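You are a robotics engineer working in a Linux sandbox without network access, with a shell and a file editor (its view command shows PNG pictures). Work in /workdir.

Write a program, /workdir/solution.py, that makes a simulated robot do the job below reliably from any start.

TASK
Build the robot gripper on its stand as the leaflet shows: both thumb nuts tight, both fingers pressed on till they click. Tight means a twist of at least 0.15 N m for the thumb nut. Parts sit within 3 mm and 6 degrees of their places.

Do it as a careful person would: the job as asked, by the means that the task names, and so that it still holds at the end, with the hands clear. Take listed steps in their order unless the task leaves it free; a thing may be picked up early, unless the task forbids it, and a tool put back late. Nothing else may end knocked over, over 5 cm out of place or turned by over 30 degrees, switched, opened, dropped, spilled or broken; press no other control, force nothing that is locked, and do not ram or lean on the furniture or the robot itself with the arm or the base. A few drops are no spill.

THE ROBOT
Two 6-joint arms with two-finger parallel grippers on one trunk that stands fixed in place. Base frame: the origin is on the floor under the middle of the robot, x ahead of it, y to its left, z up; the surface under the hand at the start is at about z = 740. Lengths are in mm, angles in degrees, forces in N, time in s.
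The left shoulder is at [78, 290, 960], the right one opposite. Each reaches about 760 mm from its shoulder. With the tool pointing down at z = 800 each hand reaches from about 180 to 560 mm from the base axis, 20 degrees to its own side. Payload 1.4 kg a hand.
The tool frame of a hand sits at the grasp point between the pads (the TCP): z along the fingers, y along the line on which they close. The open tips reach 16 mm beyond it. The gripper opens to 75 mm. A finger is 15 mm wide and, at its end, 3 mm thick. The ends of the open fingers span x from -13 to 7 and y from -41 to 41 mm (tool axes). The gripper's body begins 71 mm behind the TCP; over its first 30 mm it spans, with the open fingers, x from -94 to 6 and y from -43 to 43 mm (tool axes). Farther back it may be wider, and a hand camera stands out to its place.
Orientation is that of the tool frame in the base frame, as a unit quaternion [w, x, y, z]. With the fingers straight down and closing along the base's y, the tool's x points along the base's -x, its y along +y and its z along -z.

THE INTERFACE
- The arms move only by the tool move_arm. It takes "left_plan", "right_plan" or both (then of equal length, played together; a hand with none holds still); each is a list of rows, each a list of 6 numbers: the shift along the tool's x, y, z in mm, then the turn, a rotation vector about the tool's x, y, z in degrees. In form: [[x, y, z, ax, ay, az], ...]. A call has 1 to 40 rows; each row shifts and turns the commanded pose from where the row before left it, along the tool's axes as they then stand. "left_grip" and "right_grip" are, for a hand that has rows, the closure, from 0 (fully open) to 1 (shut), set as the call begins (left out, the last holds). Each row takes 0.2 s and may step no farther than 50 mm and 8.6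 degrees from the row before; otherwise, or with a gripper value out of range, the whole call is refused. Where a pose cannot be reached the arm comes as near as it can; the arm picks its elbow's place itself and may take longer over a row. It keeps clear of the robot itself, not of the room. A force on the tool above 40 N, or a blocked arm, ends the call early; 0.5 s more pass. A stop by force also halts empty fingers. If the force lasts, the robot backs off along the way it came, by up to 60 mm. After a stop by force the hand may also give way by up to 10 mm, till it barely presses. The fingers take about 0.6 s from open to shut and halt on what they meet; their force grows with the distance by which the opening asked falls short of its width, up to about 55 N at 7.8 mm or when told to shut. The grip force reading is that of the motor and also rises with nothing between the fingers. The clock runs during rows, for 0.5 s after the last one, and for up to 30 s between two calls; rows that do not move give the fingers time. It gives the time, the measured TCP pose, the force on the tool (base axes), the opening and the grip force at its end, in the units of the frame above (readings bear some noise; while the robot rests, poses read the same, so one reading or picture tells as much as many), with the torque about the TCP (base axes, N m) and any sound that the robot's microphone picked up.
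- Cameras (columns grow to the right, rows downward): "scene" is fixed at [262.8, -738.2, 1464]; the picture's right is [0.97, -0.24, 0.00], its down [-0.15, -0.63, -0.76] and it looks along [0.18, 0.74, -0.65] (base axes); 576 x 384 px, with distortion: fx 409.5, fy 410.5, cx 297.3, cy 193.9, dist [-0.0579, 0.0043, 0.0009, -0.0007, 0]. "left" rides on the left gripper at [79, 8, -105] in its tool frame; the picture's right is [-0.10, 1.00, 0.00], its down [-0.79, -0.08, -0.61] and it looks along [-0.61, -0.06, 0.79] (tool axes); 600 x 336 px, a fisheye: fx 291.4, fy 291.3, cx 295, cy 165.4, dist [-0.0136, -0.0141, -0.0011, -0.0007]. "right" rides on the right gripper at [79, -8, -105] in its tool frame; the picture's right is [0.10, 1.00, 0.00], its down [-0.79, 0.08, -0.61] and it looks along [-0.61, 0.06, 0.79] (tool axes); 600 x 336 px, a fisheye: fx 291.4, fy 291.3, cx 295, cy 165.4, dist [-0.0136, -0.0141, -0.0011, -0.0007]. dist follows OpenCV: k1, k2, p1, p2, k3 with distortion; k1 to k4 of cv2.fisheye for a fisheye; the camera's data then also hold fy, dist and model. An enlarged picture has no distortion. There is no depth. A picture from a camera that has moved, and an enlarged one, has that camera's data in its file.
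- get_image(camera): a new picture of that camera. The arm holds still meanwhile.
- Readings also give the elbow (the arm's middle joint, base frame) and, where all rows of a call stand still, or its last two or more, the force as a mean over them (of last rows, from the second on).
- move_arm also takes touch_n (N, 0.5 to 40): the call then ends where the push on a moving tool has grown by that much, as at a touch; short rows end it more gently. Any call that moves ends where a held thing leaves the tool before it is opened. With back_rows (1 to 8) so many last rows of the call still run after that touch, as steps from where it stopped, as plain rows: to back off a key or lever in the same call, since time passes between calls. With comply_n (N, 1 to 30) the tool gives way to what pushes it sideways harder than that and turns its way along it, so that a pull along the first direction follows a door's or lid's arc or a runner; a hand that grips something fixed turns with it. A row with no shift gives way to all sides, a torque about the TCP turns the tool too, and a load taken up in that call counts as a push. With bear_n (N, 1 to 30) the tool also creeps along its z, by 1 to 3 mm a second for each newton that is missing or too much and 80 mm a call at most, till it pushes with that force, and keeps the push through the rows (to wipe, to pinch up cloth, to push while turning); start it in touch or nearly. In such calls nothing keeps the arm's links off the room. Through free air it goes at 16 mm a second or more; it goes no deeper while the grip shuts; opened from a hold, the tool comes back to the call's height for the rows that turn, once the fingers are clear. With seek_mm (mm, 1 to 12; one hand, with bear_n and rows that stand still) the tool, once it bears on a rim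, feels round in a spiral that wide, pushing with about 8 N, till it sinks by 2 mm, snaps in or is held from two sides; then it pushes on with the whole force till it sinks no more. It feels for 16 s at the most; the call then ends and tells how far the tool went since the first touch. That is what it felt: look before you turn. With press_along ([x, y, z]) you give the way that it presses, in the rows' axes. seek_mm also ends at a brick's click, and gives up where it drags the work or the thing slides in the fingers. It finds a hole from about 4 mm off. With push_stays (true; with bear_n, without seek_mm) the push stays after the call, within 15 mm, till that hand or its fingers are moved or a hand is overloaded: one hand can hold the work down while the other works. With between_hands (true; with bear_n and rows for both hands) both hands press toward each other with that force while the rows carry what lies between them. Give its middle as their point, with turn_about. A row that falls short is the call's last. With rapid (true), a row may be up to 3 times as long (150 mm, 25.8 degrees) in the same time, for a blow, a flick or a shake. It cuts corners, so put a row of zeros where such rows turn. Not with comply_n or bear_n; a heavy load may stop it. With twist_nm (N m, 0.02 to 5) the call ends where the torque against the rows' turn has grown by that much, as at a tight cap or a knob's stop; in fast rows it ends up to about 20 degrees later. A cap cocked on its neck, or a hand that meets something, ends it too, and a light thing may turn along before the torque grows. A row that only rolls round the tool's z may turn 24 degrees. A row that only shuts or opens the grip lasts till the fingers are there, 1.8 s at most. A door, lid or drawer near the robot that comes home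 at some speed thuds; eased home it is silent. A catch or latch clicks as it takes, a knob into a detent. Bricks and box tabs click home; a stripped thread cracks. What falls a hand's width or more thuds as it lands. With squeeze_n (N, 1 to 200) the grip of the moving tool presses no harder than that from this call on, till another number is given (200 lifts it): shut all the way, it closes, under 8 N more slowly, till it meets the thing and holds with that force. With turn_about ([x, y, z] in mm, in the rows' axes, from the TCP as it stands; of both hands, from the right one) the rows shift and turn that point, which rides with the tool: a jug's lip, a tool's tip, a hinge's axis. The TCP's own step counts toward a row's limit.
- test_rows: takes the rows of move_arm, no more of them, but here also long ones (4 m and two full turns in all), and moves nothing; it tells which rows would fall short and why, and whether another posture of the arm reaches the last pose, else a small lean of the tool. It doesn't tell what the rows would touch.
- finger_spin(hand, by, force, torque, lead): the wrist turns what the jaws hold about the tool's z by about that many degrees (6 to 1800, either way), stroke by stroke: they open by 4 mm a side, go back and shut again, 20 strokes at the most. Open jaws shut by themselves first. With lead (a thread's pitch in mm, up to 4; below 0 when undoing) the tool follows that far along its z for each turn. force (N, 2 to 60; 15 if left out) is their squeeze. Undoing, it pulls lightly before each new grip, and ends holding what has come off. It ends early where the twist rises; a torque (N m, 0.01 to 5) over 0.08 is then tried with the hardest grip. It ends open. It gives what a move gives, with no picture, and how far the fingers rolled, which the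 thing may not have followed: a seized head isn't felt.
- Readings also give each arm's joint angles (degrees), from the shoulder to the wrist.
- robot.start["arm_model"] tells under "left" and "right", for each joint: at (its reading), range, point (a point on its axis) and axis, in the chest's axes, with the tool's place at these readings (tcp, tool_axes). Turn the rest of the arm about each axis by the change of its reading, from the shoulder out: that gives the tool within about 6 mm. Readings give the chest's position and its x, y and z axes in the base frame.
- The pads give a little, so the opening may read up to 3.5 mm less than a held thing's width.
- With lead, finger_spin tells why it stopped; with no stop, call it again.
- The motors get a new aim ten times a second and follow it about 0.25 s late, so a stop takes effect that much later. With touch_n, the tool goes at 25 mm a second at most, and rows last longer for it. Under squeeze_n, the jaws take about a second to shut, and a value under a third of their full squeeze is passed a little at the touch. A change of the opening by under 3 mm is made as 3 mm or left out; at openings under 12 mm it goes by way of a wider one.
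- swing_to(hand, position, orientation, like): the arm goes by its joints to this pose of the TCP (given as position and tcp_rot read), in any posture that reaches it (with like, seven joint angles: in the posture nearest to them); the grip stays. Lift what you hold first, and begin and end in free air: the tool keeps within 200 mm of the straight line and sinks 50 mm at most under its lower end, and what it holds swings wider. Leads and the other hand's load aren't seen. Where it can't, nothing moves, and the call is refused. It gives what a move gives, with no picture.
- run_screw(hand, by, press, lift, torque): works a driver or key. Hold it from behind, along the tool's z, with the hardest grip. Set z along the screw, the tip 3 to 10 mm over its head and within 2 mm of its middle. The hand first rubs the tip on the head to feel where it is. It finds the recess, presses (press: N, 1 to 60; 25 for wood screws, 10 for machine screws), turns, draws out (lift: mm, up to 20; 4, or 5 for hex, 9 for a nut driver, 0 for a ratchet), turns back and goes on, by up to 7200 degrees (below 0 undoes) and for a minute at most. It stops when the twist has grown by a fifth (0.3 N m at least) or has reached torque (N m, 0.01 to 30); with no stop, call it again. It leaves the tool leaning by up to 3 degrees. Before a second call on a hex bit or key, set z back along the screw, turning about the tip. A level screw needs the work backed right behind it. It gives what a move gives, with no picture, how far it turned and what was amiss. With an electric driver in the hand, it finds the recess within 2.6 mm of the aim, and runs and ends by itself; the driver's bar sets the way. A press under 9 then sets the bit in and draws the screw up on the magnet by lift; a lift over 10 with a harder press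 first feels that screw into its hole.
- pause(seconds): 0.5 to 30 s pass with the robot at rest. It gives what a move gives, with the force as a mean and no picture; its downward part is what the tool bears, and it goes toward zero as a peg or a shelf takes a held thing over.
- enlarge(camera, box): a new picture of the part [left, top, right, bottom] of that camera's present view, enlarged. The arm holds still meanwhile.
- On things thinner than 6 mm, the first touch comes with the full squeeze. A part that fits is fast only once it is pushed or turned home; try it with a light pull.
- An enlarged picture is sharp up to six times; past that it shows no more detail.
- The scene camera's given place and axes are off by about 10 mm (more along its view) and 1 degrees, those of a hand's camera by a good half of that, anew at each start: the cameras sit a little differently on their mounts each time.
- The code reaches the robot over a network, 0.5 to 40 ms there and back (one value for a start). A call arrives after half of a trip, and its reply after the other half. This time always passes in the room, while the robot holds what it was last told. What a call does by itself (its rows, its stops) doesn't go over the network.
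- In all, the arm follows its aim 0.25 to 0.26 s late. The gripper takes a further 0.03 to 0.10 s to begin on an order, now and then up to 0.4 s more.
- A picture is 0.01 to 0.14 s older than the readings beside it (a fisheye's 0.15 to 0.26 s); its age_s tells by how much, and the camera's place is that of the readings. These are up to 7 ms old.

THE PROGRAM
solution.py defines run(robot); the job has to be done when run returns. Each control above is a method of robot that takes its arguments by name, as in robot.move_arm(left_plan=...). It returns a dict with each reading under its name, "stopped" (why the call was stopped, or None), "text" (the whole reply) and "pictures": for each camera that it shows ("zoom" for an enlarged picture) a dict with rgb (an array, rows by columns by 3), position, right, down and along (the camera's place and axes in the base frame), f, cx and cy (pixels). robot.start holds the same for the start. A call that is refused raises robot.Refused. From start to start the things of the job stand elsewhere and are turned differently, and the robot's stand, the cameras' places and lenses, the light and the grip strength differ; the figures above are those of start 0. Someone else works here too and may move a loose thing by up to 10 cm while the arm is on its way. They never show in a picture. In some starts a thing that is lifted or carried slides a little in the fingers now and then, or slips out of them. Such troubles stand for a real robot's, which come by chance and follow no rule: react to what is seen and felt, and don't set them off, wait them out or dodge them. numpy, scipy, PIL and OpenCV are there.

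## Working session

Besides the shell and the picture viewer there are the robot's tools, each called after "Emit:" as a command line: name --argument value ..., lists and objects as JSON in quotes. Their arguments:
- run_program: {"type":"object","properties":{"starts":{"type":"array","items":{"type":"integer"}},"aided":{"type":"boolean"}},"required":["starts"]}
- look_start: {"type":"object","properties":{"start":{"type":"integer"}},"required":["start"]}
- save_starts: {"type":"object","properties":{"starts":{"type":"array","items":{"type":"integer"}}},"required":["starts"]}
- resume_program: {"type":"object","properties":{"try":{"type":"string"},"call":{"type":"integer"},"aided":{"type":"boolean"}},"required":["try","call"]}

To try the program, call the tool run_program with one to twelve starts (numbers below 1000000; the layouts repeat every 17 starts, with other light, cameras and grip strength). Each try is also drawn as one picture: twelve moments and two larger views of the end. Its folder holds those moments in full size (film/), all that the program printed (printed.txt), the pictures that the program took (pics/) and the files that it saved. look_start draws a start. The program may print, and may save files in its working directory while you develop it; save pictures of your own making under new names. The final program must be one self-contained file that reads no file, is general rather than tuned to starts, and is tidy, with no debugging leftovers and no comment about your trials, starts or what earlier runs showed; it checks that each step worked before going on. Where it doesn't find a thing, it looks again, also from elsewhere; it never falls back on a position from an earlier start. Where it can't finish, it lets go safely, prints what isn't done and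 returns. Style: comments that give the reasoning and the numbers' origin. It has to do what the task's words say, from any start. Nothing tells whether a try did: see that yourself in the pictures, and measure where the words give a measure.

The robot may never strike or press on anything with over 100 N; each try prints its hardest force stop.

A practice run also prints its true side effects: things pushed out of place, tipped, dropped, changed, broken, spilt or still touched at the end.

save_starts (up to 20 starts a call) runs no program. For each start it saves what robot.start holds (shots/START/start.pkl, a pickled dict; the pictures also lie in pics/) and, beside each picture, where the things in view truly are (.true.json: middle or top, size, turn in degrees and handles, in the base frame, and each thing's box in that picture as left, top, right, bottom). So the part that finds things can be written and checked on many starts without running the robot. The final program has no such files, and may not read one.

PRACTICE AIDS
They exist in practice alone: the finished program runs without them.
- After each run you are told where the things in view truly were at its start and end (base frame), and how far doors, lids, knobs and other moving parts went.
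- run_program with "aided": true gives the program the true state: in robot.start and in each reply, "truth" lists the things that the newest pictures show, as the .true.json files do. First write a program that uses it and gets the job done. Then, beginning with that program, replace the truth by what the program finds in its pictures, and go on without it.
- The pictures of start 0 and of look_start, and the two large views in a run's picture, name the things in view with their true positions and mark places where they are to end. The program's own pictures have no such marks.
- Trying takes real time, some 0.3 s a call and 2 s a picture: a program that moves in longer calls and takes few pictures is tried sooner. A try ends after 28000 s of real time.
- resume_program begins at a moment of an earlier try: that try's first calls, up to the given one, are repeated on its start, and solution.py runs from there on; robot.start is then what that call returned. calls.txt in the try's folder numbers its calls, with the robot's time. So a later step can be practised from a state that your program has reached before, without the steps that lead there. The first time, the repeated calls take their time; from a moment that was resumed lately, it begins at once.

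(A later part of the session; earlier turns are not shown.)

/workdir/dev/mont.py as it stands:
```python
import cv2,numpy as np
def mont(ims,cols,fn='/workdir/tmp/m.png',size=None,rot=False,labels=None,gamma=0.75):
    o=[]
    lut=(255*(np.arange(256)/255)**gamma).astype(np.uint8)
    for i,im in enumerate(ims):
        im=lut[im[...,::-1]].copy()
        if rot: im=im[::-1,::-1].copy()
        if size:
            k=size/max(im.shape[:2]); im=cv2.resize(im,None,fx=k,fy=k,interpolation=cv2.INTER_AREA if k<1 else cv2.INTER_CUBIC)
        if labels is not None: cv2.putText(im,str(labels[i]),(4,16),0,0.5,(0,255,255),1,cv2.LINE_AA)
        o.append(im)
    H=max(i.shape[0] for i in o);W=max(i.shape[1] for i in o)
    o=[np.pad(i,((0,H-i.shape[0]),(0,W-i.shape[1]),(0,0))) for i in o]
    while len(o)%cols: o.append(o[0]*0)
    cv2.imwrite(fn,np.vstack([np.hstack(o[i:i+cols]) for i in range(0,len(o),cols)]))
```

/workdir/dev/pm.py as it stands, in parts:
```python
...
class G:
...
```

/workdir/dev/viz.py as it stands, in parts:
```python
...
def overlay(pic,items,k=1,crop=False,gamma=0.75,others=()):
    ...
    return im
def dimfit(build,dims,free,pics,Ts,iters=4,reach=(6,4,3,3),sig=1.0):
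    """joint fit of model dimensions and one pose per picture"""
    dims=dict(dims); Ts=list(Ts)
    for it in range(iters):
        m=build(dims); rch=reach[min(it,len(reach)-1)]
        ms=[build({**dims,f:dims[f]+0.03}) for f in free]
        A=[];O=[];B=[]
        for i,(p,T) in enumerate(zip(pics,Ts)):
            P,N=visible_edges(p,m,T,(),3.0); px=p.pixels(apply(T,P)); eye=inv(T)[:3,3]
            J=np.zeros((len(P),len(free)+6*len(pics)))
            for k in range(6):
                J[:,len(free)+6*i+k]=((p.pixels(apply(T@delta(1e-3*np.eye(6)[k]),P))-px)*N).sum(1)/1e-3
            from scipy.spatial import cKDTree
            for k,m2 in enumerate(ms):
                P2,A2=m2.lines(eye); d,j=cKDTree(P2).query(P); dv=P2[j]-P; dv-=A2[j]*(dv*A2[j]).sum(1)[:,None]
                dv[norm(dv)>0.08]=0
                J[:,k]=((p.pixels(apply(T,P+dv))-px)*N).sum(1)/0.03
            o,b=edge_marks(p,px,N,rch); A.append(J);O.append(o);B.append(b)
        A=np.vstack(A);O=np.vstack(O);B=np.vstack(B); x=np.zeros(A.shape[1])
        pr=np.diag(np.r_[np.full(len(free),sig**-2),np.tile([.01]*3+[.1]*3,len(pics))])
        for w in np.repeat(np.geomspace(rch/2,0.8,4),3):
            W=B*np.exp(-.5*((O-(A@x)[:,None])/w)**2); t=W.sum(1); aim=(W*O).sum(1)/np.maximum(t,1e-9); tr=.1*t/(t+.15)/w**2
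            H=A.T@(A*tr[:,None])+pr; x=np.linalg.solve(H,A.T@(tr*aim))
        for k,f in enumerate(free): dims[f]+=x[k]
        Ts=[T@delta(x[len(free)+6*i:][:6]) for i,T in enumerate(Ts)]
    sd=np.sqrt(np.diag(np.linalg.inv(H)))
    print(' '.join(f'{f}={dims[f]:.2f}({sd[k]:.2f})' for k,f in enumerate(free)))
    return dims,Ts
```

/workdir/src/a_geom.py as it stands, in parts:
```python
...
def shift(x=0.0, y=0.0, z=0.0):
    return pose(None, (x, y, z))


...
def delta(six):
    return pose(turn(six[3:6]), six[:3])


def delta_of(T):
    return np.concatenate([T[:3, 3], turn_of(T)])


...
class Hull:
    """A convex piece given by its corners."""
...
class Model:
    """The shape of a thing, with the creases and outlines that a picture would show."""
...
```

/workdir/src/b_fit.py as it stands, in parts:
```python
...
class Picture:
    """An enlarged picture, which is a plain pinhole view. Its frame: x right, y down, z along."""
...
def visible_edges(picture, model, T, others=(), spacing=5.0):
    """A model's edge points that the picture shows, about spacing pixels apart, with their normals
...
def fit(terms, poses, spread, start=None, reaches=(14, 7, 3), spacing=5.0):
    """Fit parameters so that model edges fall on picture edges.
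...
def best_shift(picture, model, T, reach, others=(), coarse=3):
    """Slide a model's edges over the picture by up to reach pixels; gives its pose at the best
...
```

View /workdir/tmp/m.png

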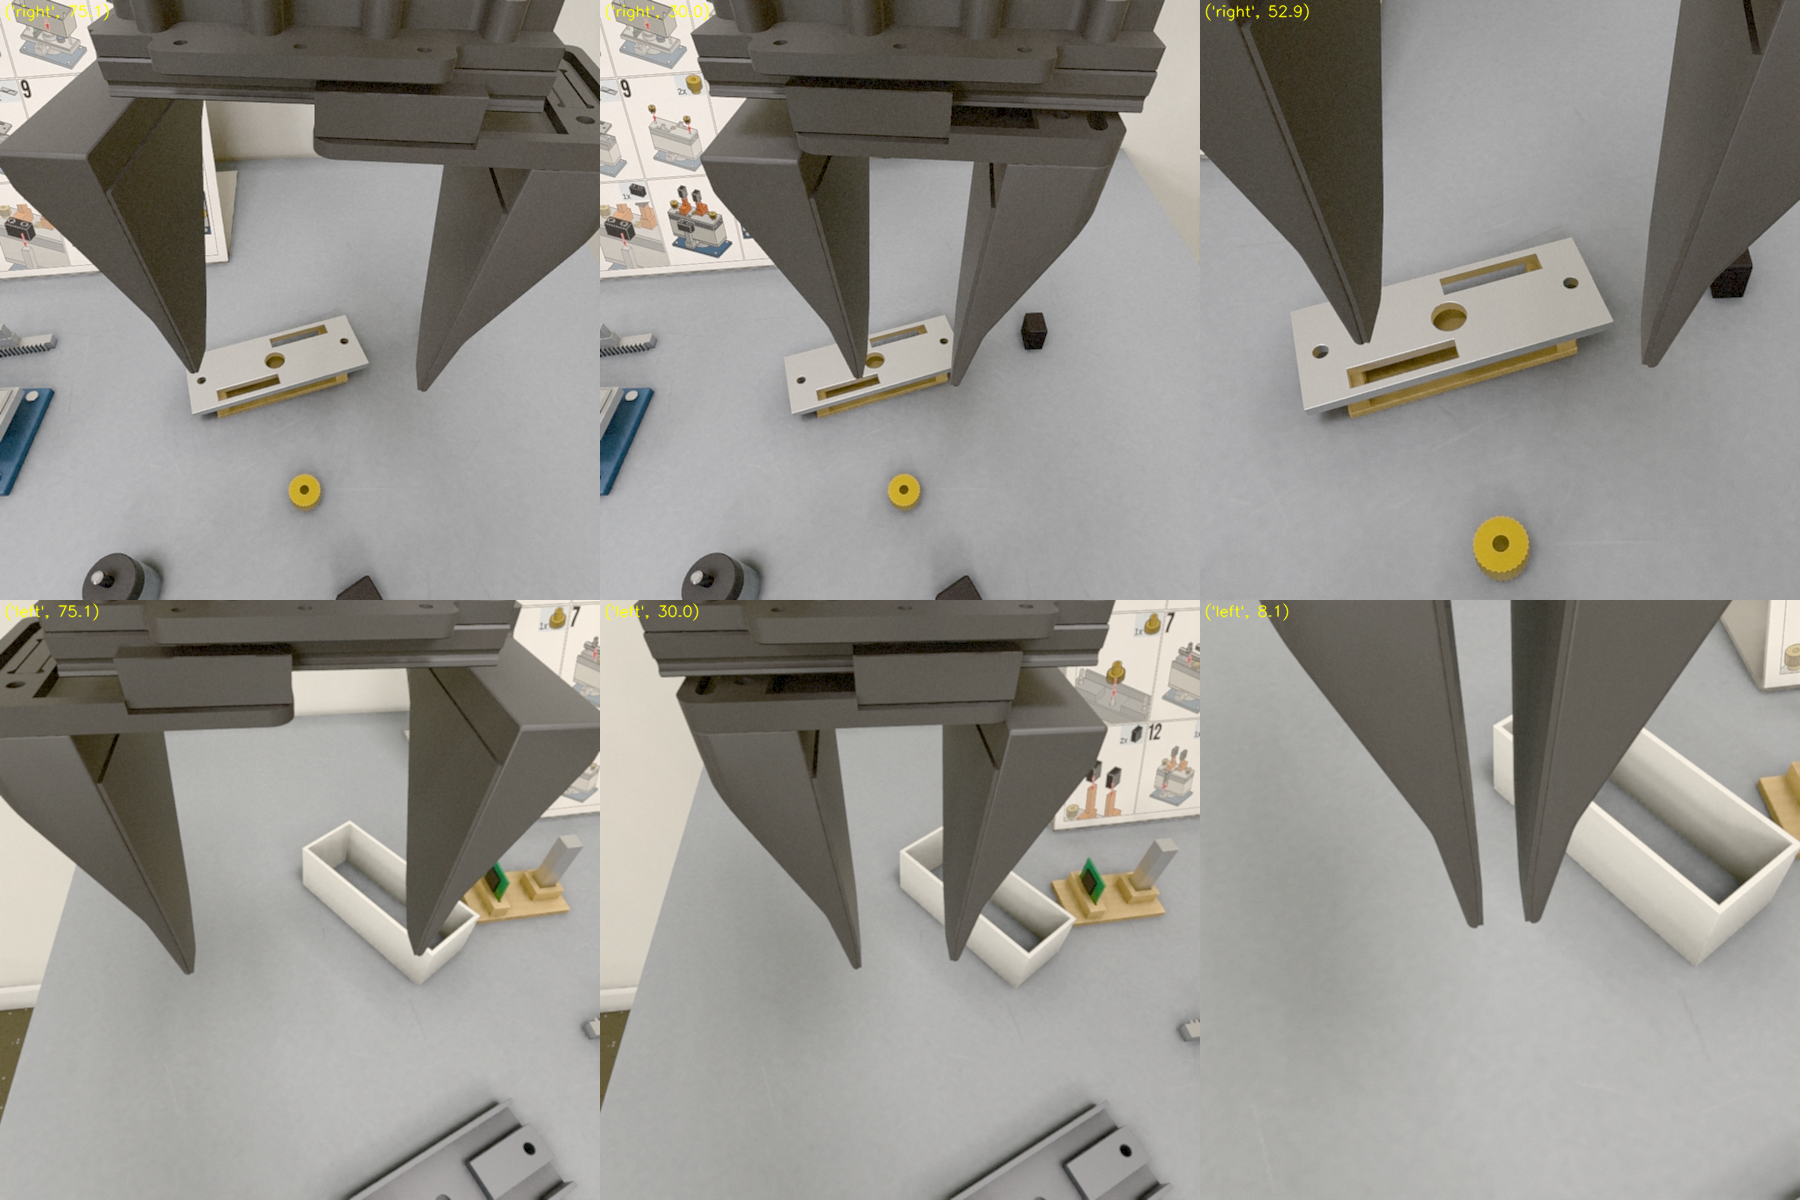

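Emit:
run_program --starts '[10]'

```text
start 10: the program ran to its end; ended at 33 s after 42 calls; force stops 0; side effects: none; picture: runs/008_start10/film.png
truly, at the start (base frame, mm): gear motor middle [358.0, -232.0, 769.0], turned -120.0 degrees; driver board middle [549.0, 171.0, 764.0], turned -87.0 degrees; capacitor middle [326.0, 110.0, 755.0], turned -106.0 degrees; gripper shell middle [542.0, 272.0, 763.0], turned 34.0 degrees; guide deck middle [321.0, 278.0, 748.0], turned 111.0 degrees; brass pinion middle [282.0, 39.0, 750.0], turned -92.0 degrees; slotted cover middle [519.0, -314.0, 761.0], turned -73.0 degrees; toothed rack middle [416.0, 99.0, 757.0], turned -89.0 degrees; finger pad middle [350.0, -371.0, 753.0], turned 30.0 degrees; toothed rack middle [557.0, -59.0, 757.0], turned 98.0 degrees; finger pad middle [554.0, -453.0, 753.0], turned -90.0 degrees; camera mast middle [551.0, 120.0, 776.0], turned -87.0 degrees; wrist camera middle [272.0, -429.0, 752.0], turned 126.0 degrees; thumb nut middle [414.0, -339.0, 749.0], turned -4.0 degrees; gripper finger middle [251.0, -350.0, 748.0], turned 13.0 degrees; thumb nut middle [297.0, -153.0, 749.0], turned -134.0 degrees
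truly, at the end (base frame, mm): gear motor middle [358.0, -232.0, 769.0], turned -120.0 degrees; driver board middle [549.0, 171.0, 764.0], turned -87.0 degrees; capacitor middle [326.0, 110.0, 755.0], turned -106.0 degrees; gripper shell middle [542.0, 272.0, 763.0], turned 34.0 degrees; guide deck middle [321.0, 278.0, 748.0], turned 111.0 degrees; brass pinion middle [282.0, 39.0, 750.0], turned -92.0 degrees; slotted cover middle [519.0, -314.0, 761.0], turned -73.0 degrees; toothed rack middle [416.0, 99.0, 757.0], turned -89.0 degrees; finger pad middle [350.0, -371.0, 753.0], turned 30.0 degrees; toothed rack middle [557.0, -59.0, 757.0], turned 98.0 degrees; finger pad middle [554.0, -453.0, 753.0], turned -90.0 degrees; camera mast middle [551.0, 120.0, 776.0], turned -87.0 degrees; wrist camera middle [272.0, -429.0, 752.0], turned 126.0 degrees; thumb nut middle [414.0, -339.0, 749.0], turned -4.0 degrees; gripper finger middle [251.0, -350.0, 748.0], turned 13.0 degrees; thumb nut middle [297.0, -153.0, 749.0], turned -134.0 degrees
```

```bash
cd /workdir; python3 -c "
import sys,pickle; sys.path.insert(0,'dev')
from mont import *
sh=pickle.load(open('runs/008_start10/shots.pkl','rb'))
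I=[0,2,3,4,5,6,7,8,9]
mont([sh[i]['z']['rgb'] for i in I],3,'tmp/m2.png',rot=True,labels=[sh[i]['tag'] for i in I],gamma=0.55)
"
```

```text
(no output)
```

View /workdir/tmp/m2.png

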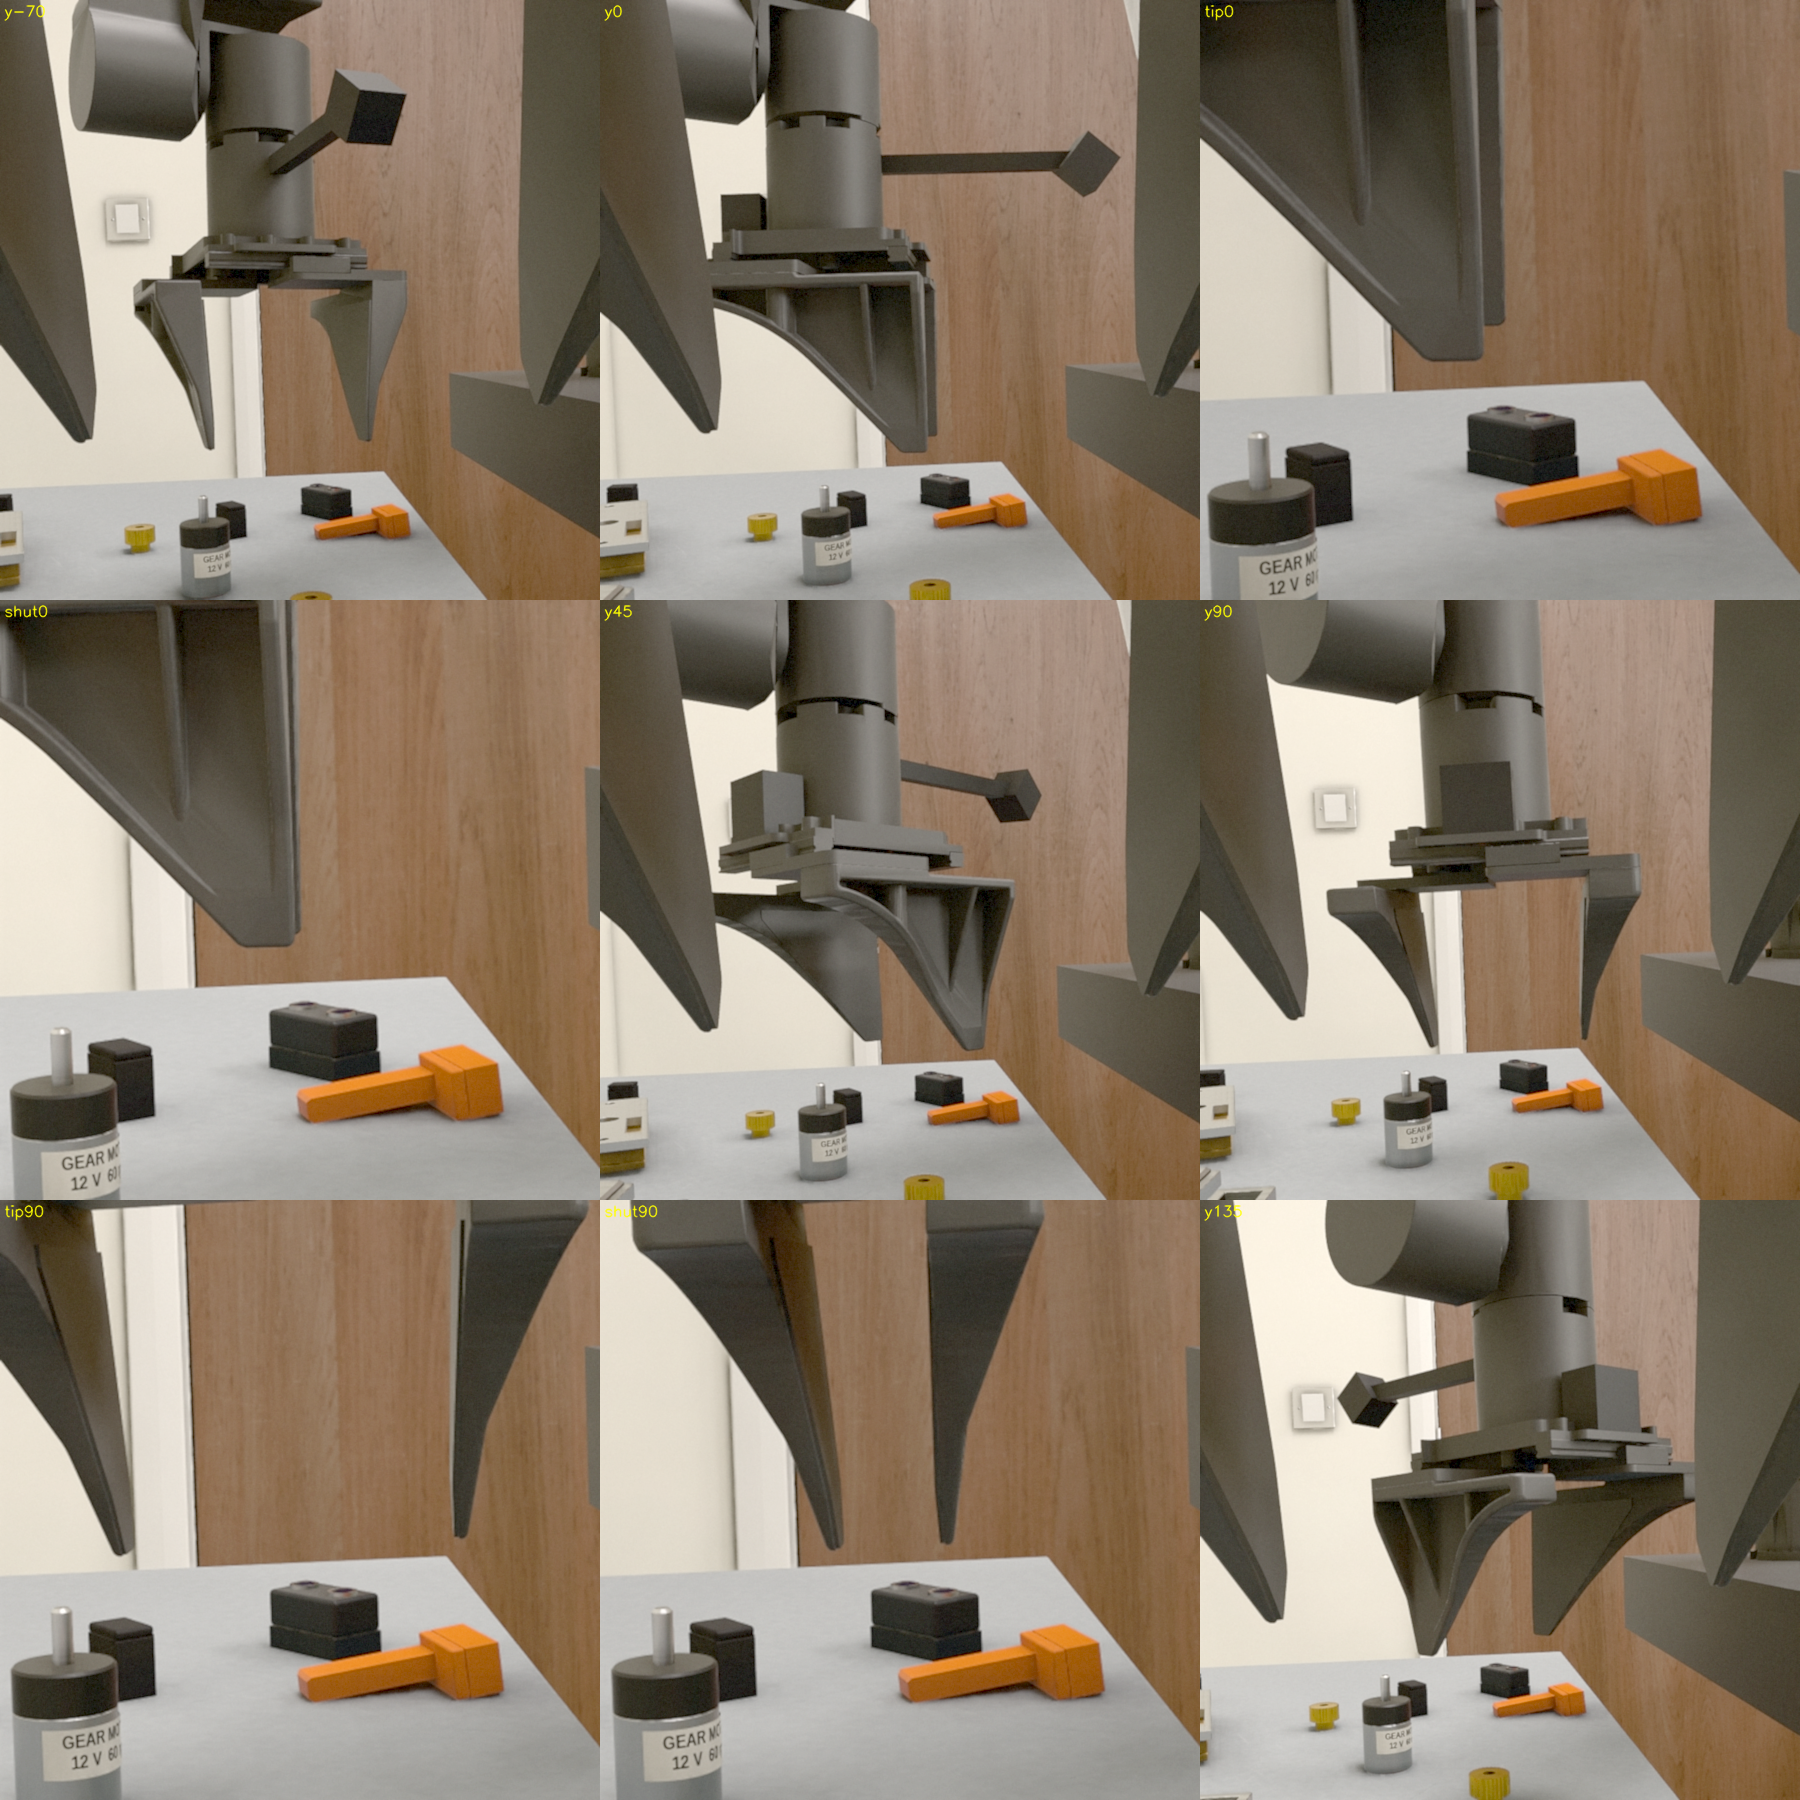

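```bash
cd /workdir; python3 - <<'EOF'
import re
s=open('dev/viz.py').read()
s=s.replace("""        m=build(dims); rch=reach[min(it,len(reach)-1)]
        ms=[build({**dims,f:dims[f]+0.03}) for f in free]
""","""        rch=reach[min(it,len(reach)-1)]; cache={}
""").replace("""            P,N=visible_edges(p,m,T,(),3.0);""","""            key=args[i] if args else ()
            if key not in cache: cache[key]=build(dims,*key),[build({**dims,f:dims[f]+0.03},*key) for f in free]
            m,ms=cache[key]
            P,N=visible_edges(p,m,T,(),3.0)
            if keep is not None: kk=keep(P); P,N=P[kk],N[kk]
           """).replace("sig=1.0):","sig=1.0,args=None,keep=None):").replace("            px=p.pixels","            px=p.pixels")
open('dev/viz.py','w').write(s)
EOF
cat >> dev/pm.py <<'EOF'
JAW=dict(zt=16,xf=6.5,xa=-5,ta=2.2,zb=-9,xb=-27,tb=6.5,tb2=6.5,zc=-47,xc=-63,tc=22,tc2=21,yi=0,xf2=6.5)
def jaws(d,w):
    g=G(d); P=[]
    for s in(-1,1):
        y=lambda t:s*(w/2+g.yi+t)
        xfb=g.xf+(g.xf2-g.xf)*(g.zt-g.zb)/(g.zt-g.zc)
        A=[(g.xf,y(0),g.zt),(g.xa,y(0),g.zt),(g.xf,y(g.ta),g.zt),(g.xa,y(g.ta),g.zt)]
        B=[(xfb,y(0),g.zb),(g.xb,y(0),g.zb),(xfb,y(g.tb),g.zb),(g.xb,y(g.tb2),g.zb)]
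        C=[(g.xf2,y(0),g.zc),(g.xc,y(0),g.zc),(g.xf2,y(g.tc),g.zc),(g.xc,y(g.tc2),g.zc)]
        P+=[Hull(A+B,'jaw'),Hull(B+C,'jaw')]
    return Model(P)
EOF
cat > tmp/f6.py <<'EOF'
import sys; sys.path.insert(0,'dev')
from pm import *
sh=pickle.load(open('runs/008_start10/shots.pkl','rb'))
pics=[];Ts=[];ws=[]
for x in sh:
    p=Picture(x['z']); m=jaws(JAW,x['w']); T,s=best_shift(p,m,inv(p.told)@x['TR'],p.f*0.1)
    f=fit([(p,m,None)],lambda v:[T@delta(v)],[10]*3+[3]*3,reaches=(14,10,7,4)); 
    if x['tag'] in('y0','shut0','tip0') and 0: continue
    pics.append(p);Ts.append(T@delta(f.values));ws.append(x['w']); print(x['tag'],round(f.share,2),end=' ')
own=[]
for s in (10,27):
  for x in pickle.load(open(f'runs/007_start{s}/shots.pkl','rb')):
    if x['tag']!='fing' or x['w']>70 and x['z']['f']>600: continue
    p=Picture(x['z']); m=jaws(JAW,x['w']); T,sc=best_shift(p,m,inv(p.told)@x['T'],p.f*0.1)
    f=fit([(p,m,None)],lambda v:[T@delta(v)],[4]*3+[1]*3,reaches=(14,10,7,4)); own.append((s,x))
    pics.append(p);Ts.append(T@delta(f.values));ws.append(x['w']); print(round(f.share,2),end=' ')
print()
d=JAW
for rch in ((8,6,5),(4,3,3)):
    d,Ts=dimfit(jaws,d,[k for k in JAW if k not in('zt','xf','zc')],pics,Ts,iters=3,reach=rch,args=[(w,) for w in ws],keep=lambda P:P[:,2]>-46.5,sig=2)
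for (s,x),p,T in zip(own,pics[10:],Ts[10:]): print(s,x['side'],x['w'],delta_of(inv(inv(x['T'])@p.told)@inv(T)))
I=[0,3,5,7,8,9,11,14,16]
mont([overlay(pics[i],[(jaws(d,ws[i]),Ts[i])],crop=500,gamma=0.6)[::-1,::-1] for i in I],3,gamma=1)
EOF
python3 tmp/f6.py
```

```text
y-70 0.46 y-35 0.43 y0 0.71 tip0 0.65 shut0 0.64 y45 0.43 y90 0.62 tip90 0.46 shut90 0.43 y135 0.37 0.45 0.39 0.43 0.45 0.52 0.34 0.38 0.38 0.37 0.48 0.37 0.44 0.4 0.51 0.38 0.34 0.41 0.3 0.42 0.35 0.38 0.33 0.31 0.38 0.32 0.41 0.39 0.37 
xa=-6.14(0.19) ta=2.87(0.05) zb=-15.37(0.28) xb=-29.03(0.46) tb=6.18(0.06) tb2=6.86(0.15) xc=-51.56(0.76) tc=15.71(0.09) tc2=17.44(0.32) yi=-0.38(0.05) xf2=9.36(0.46)
xa=-6.30(0.19) ta=2.95(0.06) zb=-15.18(0.28) xb=-29.27(0.45) tb=6.21(0.06) tb2=6.85(0.15) xc=-52.41(0.76) tc=15.77(0.09) tc2=17.33(0.31) yi=-0.43(0.05) xf2=8.78(0.46)
10 right 75.1 [ 0.78  5.28  1.41  3.3  -0.39  0.35]
10 right 52.9 [ 0.49  7.67  3.73  4.63 -0.32  0.2 ]
10 right 52.9 [ 0.46  7.5   3.3   4.45 -0.33  0.2 ]
10 right 30.0 [ 0.31 10.16  9.14  6.5  -0.17  0.21]
10 right 30.0 [-10.66  10.53   5.96   5.38   4.78  -4.18]
10 right 8.1 [ 3.34 12.24 13.06  7.24 -1.74  1.73]
10 right 8.1 [ 2.64 12.37 13.    7.31 -1.41  1.27]
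10 left 75.1 [-1.41  0.73  1.88  3.97 -0.2  -0.58]
10 left 52.9 [ 0.39  2.86  3.97  5.18 -0.83 -0.27]
10 left 52.9 [ 0.59  2.78  3.32  5.02 -0.9  -0.21]
10 left 30.0 [ 0.93  6.16  9.37  7.36 -0.92 -0.04]
10 left 30.0 [ 0.93  5.77  7.05  6.68 -0.93 -0.04]
10 left 8.1 [-1.82  9.01 15.54  8.44  0.48 -1.92]
10 left 8.1 [-1.29  9.26 13.68  8.35  0.21 -1.44]
27 right 74.9 [ 4.14 12.05  4.22  3.15 -0.71  0.32]
27 right 53.0 [ 2.08 13.75  5.63  4.18  0.03  0.01]
27 right 53.0 [ 2.03 13.6   5.36  4.04  0.04 -0.02]
27 right 29.9 [ 1.55 15.52 11.63  5.82  0.22 -0.18]
27 right 29.9 [-10.32  15.56   5.34   4.     5.73  -4.36]
27 right 8.1 [ 3.94 16.86 17.72  6.68 -1.03  1.26]
27 right 8.1 [ 2.96 17.11 17.49  6.84 -0.49  0.52]
27 left 74.9 [ 2.51 11.87  3.16  3.09  1.02  0.25]
27 left 53.0 [ 3.72 14.05  4.7   4.18  0.56  0.45]
27 left 53.0 [ 3.84 13.78  4.09  3.87  0.52  0.55]
27 left 29.9 [ 4.23 15.95 10.98  5.81  0.43  0.46]
27 left 29.9 [12.32 16.11  9.53  4.94 -3.43  3.53]
27 left 8.1 [ 0.96 17.84 12.46  6.33  2.19 -1.19]
27 left 8.1 [ 1.56 17.65 13.28  6.32  1.84 -0.81]
```

View /workdir/tmp/m.png

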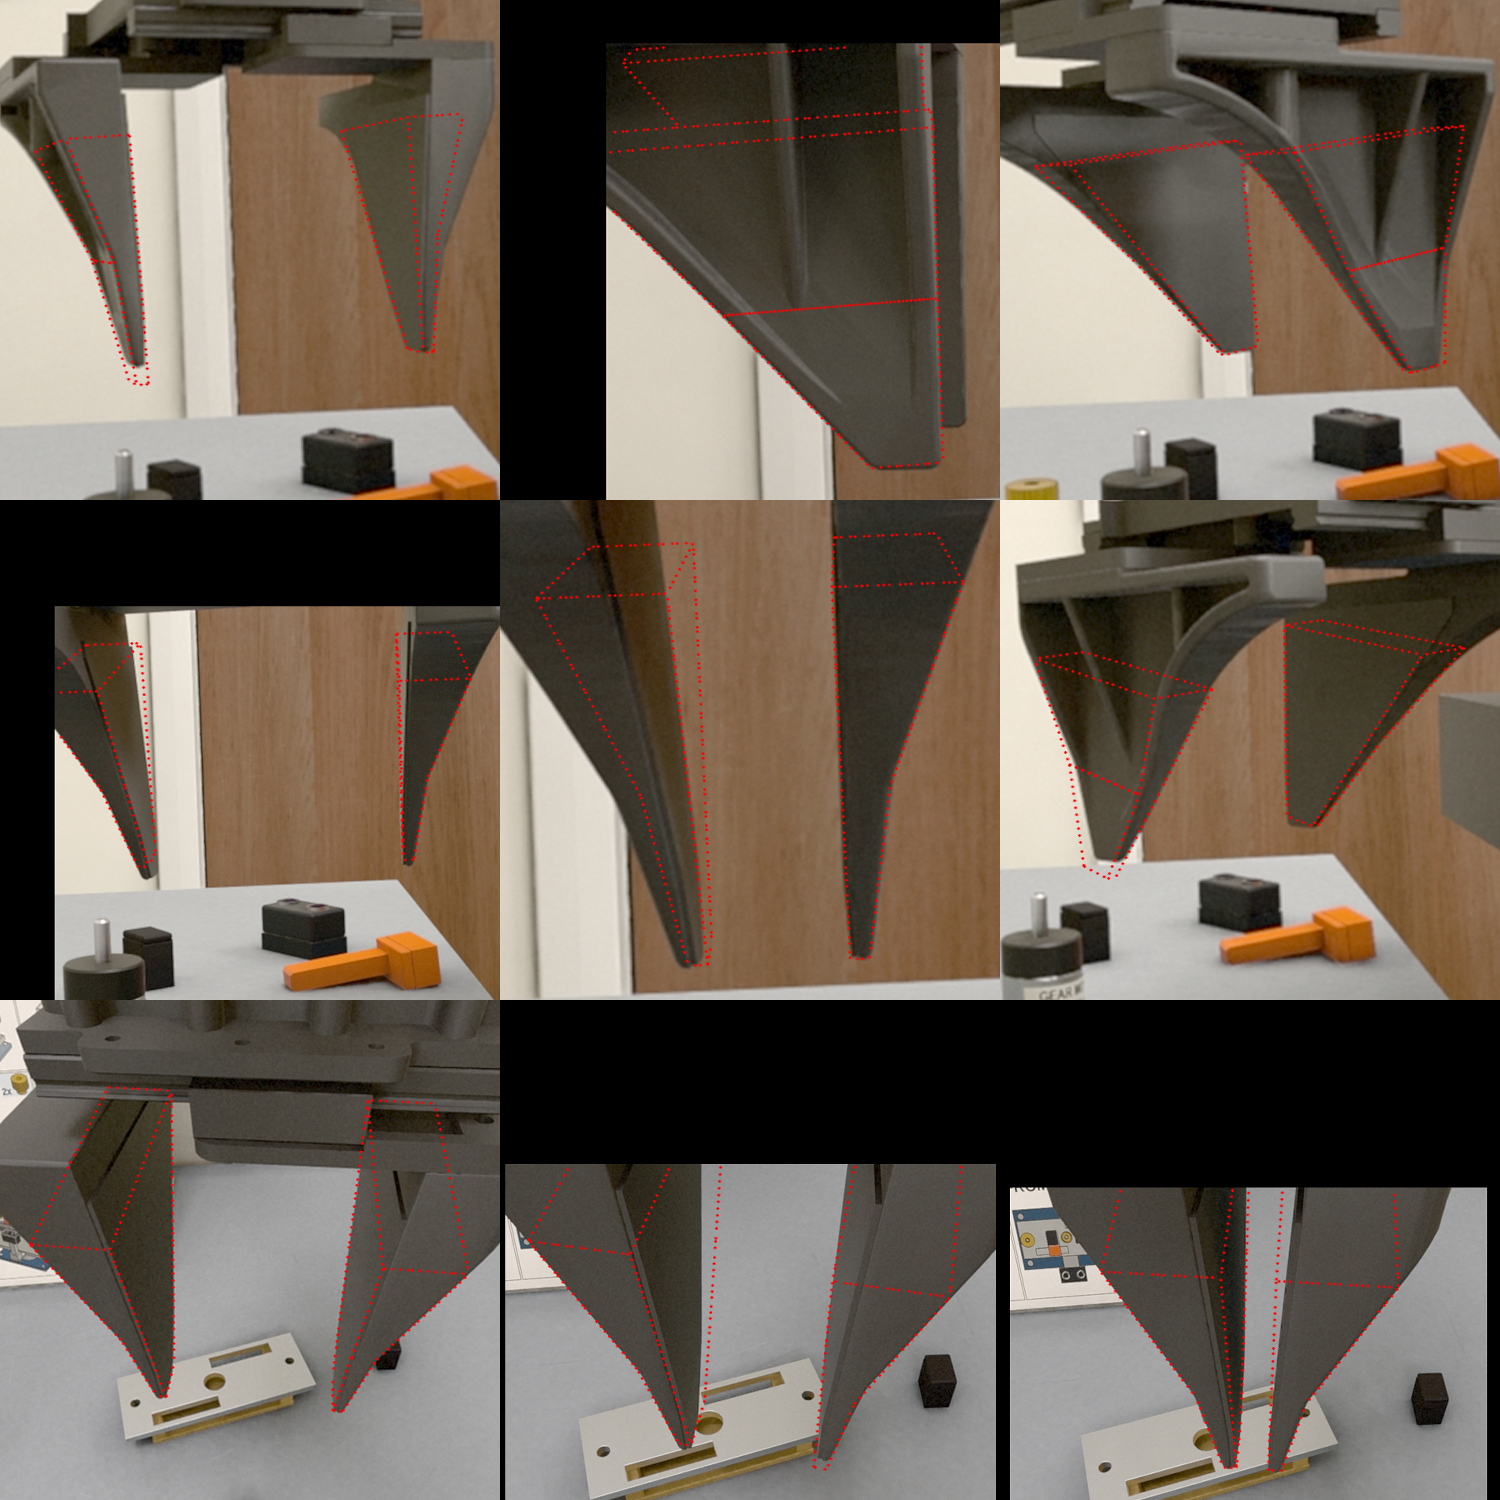

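```bash
cd /workdir; cat >> dev/pm.py <<'EOF'
JAW=dict(zt=16,xf=6.5,xa=-5.5,ta=2.6,zb=-13,xb=-29,tb=7.5,tb2=7.5,zc=-47,xc=-56,tc=20,tc2=20,yi=0,yc=3.3,xf2=6.5,yx=0)
def jaws(d,w):
    g=G(d); P=[]
    for s in(-1,1):
        y=lambda t:s*(w/2+t)
        k=(g.zt-g.zb)/(g.zt-g.zc); xfb=g.xf+(g.xf2-g.xf)*k; yb=g.yi+(g.yc-g.yi)*k; u=lambda x:g.yx*(g.xf-x)/60
        A=[(g.xf,y(g.yi),g.zt),(g.xa,y(g.yi+u(g.xa)),g.zt),(g.xf,y(g.ta),g.zt),(g.xa,y(g.ta),g.zt)]
        B=[(xfb,y(yb),g.zb),(g.xb,y(yb+u(g.xb)),g.zb),(xfb,y(g.tb),g.zb),(g.xb,y(g.tb2),g.zb)]
        C=[(g.xf2,y(g.yc),g.zc),(g.xc,y(g.yc+u(g.xc)),g.zc),(g.xf2,y(g.tc),g.zc),(g.xc,y(g.tc2),g.zc)]
        P+=[Hull(A+B,'jaw'),Hull(B+C,'jaw')]
    return Model(P)
EOF
python3 - <<'EOF'
s=open('/workdir/dev/viz.py').read()
s=s.replace("keep=None):","keep=None,group=None):").replace("    dims=dict(dims); Ts=list(Ts)\n","    dims=dict(dims); Ts=list(Ts); group=group or list(range(len(pics)))\n").replace("J[:,len(free)+6*i+k]","J[:,len(free)+6*group[i]+k]").replace("x[len(free)+6*i:][:6]","x[len(free)+6*group[i]:][:6]")
open('/workdir/dev/viz.py','w').write(s)
EOF
cat > tmp/f6.py <<'EOF'
import sys; sys.path.insert(0,'dev')
from pm import *
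sh=pickle.load(open('runs/008_start10/shots.pkl','rb'))
E=delta([0,0,0,0,0,0])
pics=[];Ts=[];ws=[];group=[]
for x in sh:
    p=Picture(x['z']); m=jaws(JAW,x['w']); T,s=best_shift(p,m,inv(p.told)@x['TR'],p.f*0.1)
    f=fit([(p,m,None)],lambda v:[T@delta(v)],[10]*3+[2]*3,reaches=(14,10,7,4)); 
    pics.append(p);Ts.append(T@delta(f.values));ws.append(x['w']); print(x['tag'],round(f.share,2),end=' '); group.append(len(group))
own=[]
for s in (10,27):
  for side in('right','left'):
    X=[x for x in pickle.load(open(f'runs/007_start{s}/shots.pkl','rb')) if x['tag']=='fing' and x['side']==side and not(x['w']>70 and x['z']['f']>600)]
    P=[Picture(x['z']) for x in X]; M=[jaws(JAW,x['w']) for x in X]; T0=inv(P[0].told)@X[0]['T']
    T,sc=best_shift(P[0],M[0],T0,P[0].f*0.1); T=T0@shift(*(inv(T0)@T)[:3,3])
    f=fit([(p,m,None) for p,m in zip(P,M)],lambda v:[T@delta(v)]*len(P),[4]*3+[0.7]*3,reaches=(14,10,7,4)); own.append((s,side,len(pics),T0)); print(round(f.share,2),end=' ')
    group+=[len(pics)]*len(P); pics+=P;Ts+=[T@delta(f.values)]*len(P);ws+=[x['w'] for x in X]
print()
d=JAW
for rch in ((10,8,6),(6,5,4),(4,3,3)):
    d,Ts=dimfit(jaws,d,[k for k in JAW if k not in('zt','xf','zc','xf2')],pics,Ts,iters=3,reach=rch,args=[(w,) for w in ws],keep=lambda P:(P[:,2]>-46.5)&(np.abs(P[:,2]-d['zb'])>0.3),sig=2,group=group)
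for s,side,i,T0 in own: print(s,side,delta_of(T0@inv(Ts[i])))
I=[0,3,5,7,8,9,11,14,16]
mont([overlay(pics[i],[(jaws(d,ws[i]),Ts[i])],crop=500,gamma=0.6)[::-1,::-1] for i in I],3,gamma=1)
EOF
python3 tmp/f6.py
```

```text
y-70 0.51 y-35 0.4 y0 0.36 tip0 0.36 shut0 0.66 y45 0.33 y90 0.68 tip90 0.63 shut90 0.47 y135 0.34 0.43 0.44 0.4 0.37 
xa=-5.63(0.17) ta=2.78(0.05) zb=-10.66(0.22) xb=-29.95(0.24) tb=7.55(0.06) tb2=7.31(0.12) xc=-60.84(0.36) tc=22.70(0.11) tc2=22.79(0.32) yi=-0.02(0.02) yc=4.37(0.04) yx=-1.48(0.05)
xa=-5.46(0.17) ta=2.81(0.05) zb=-10.71(0.22) xb=-30.01(0.24) tb=7.54(0.06) tb2=7.42(0.13) xc=-60.90(0.36) tc=22.58(0.11) tc2=23.13(0.32) yi=-0.01(0.02) yc=4.42(0.04) yx=-1.53(0.05)
xa=-5.44(0.17) ta=2.80(0.05) zb=-10.73(0.22) xb=-29.57(0.24) tb=7.52(0.07) tb2=7.87(0.14) xc=-60.02(0.35) tc=22.57(0.11) tc2=25.12(0.31) yi=0.04(0.02) yc=4.45(0.04) yx=-1.70(0.05)
10 right [-0.39 -3.39  1.04 -0.12  0.    0.28]
10 left [ 0.56 -8.93  1.7   0.14 -0.84 -0.11]
27 right [ 1.62  4.51  2.88  0.09  0.2  -0.07]
27 left [5.36 4.59 2.   0.12 0.04 0.46]
```

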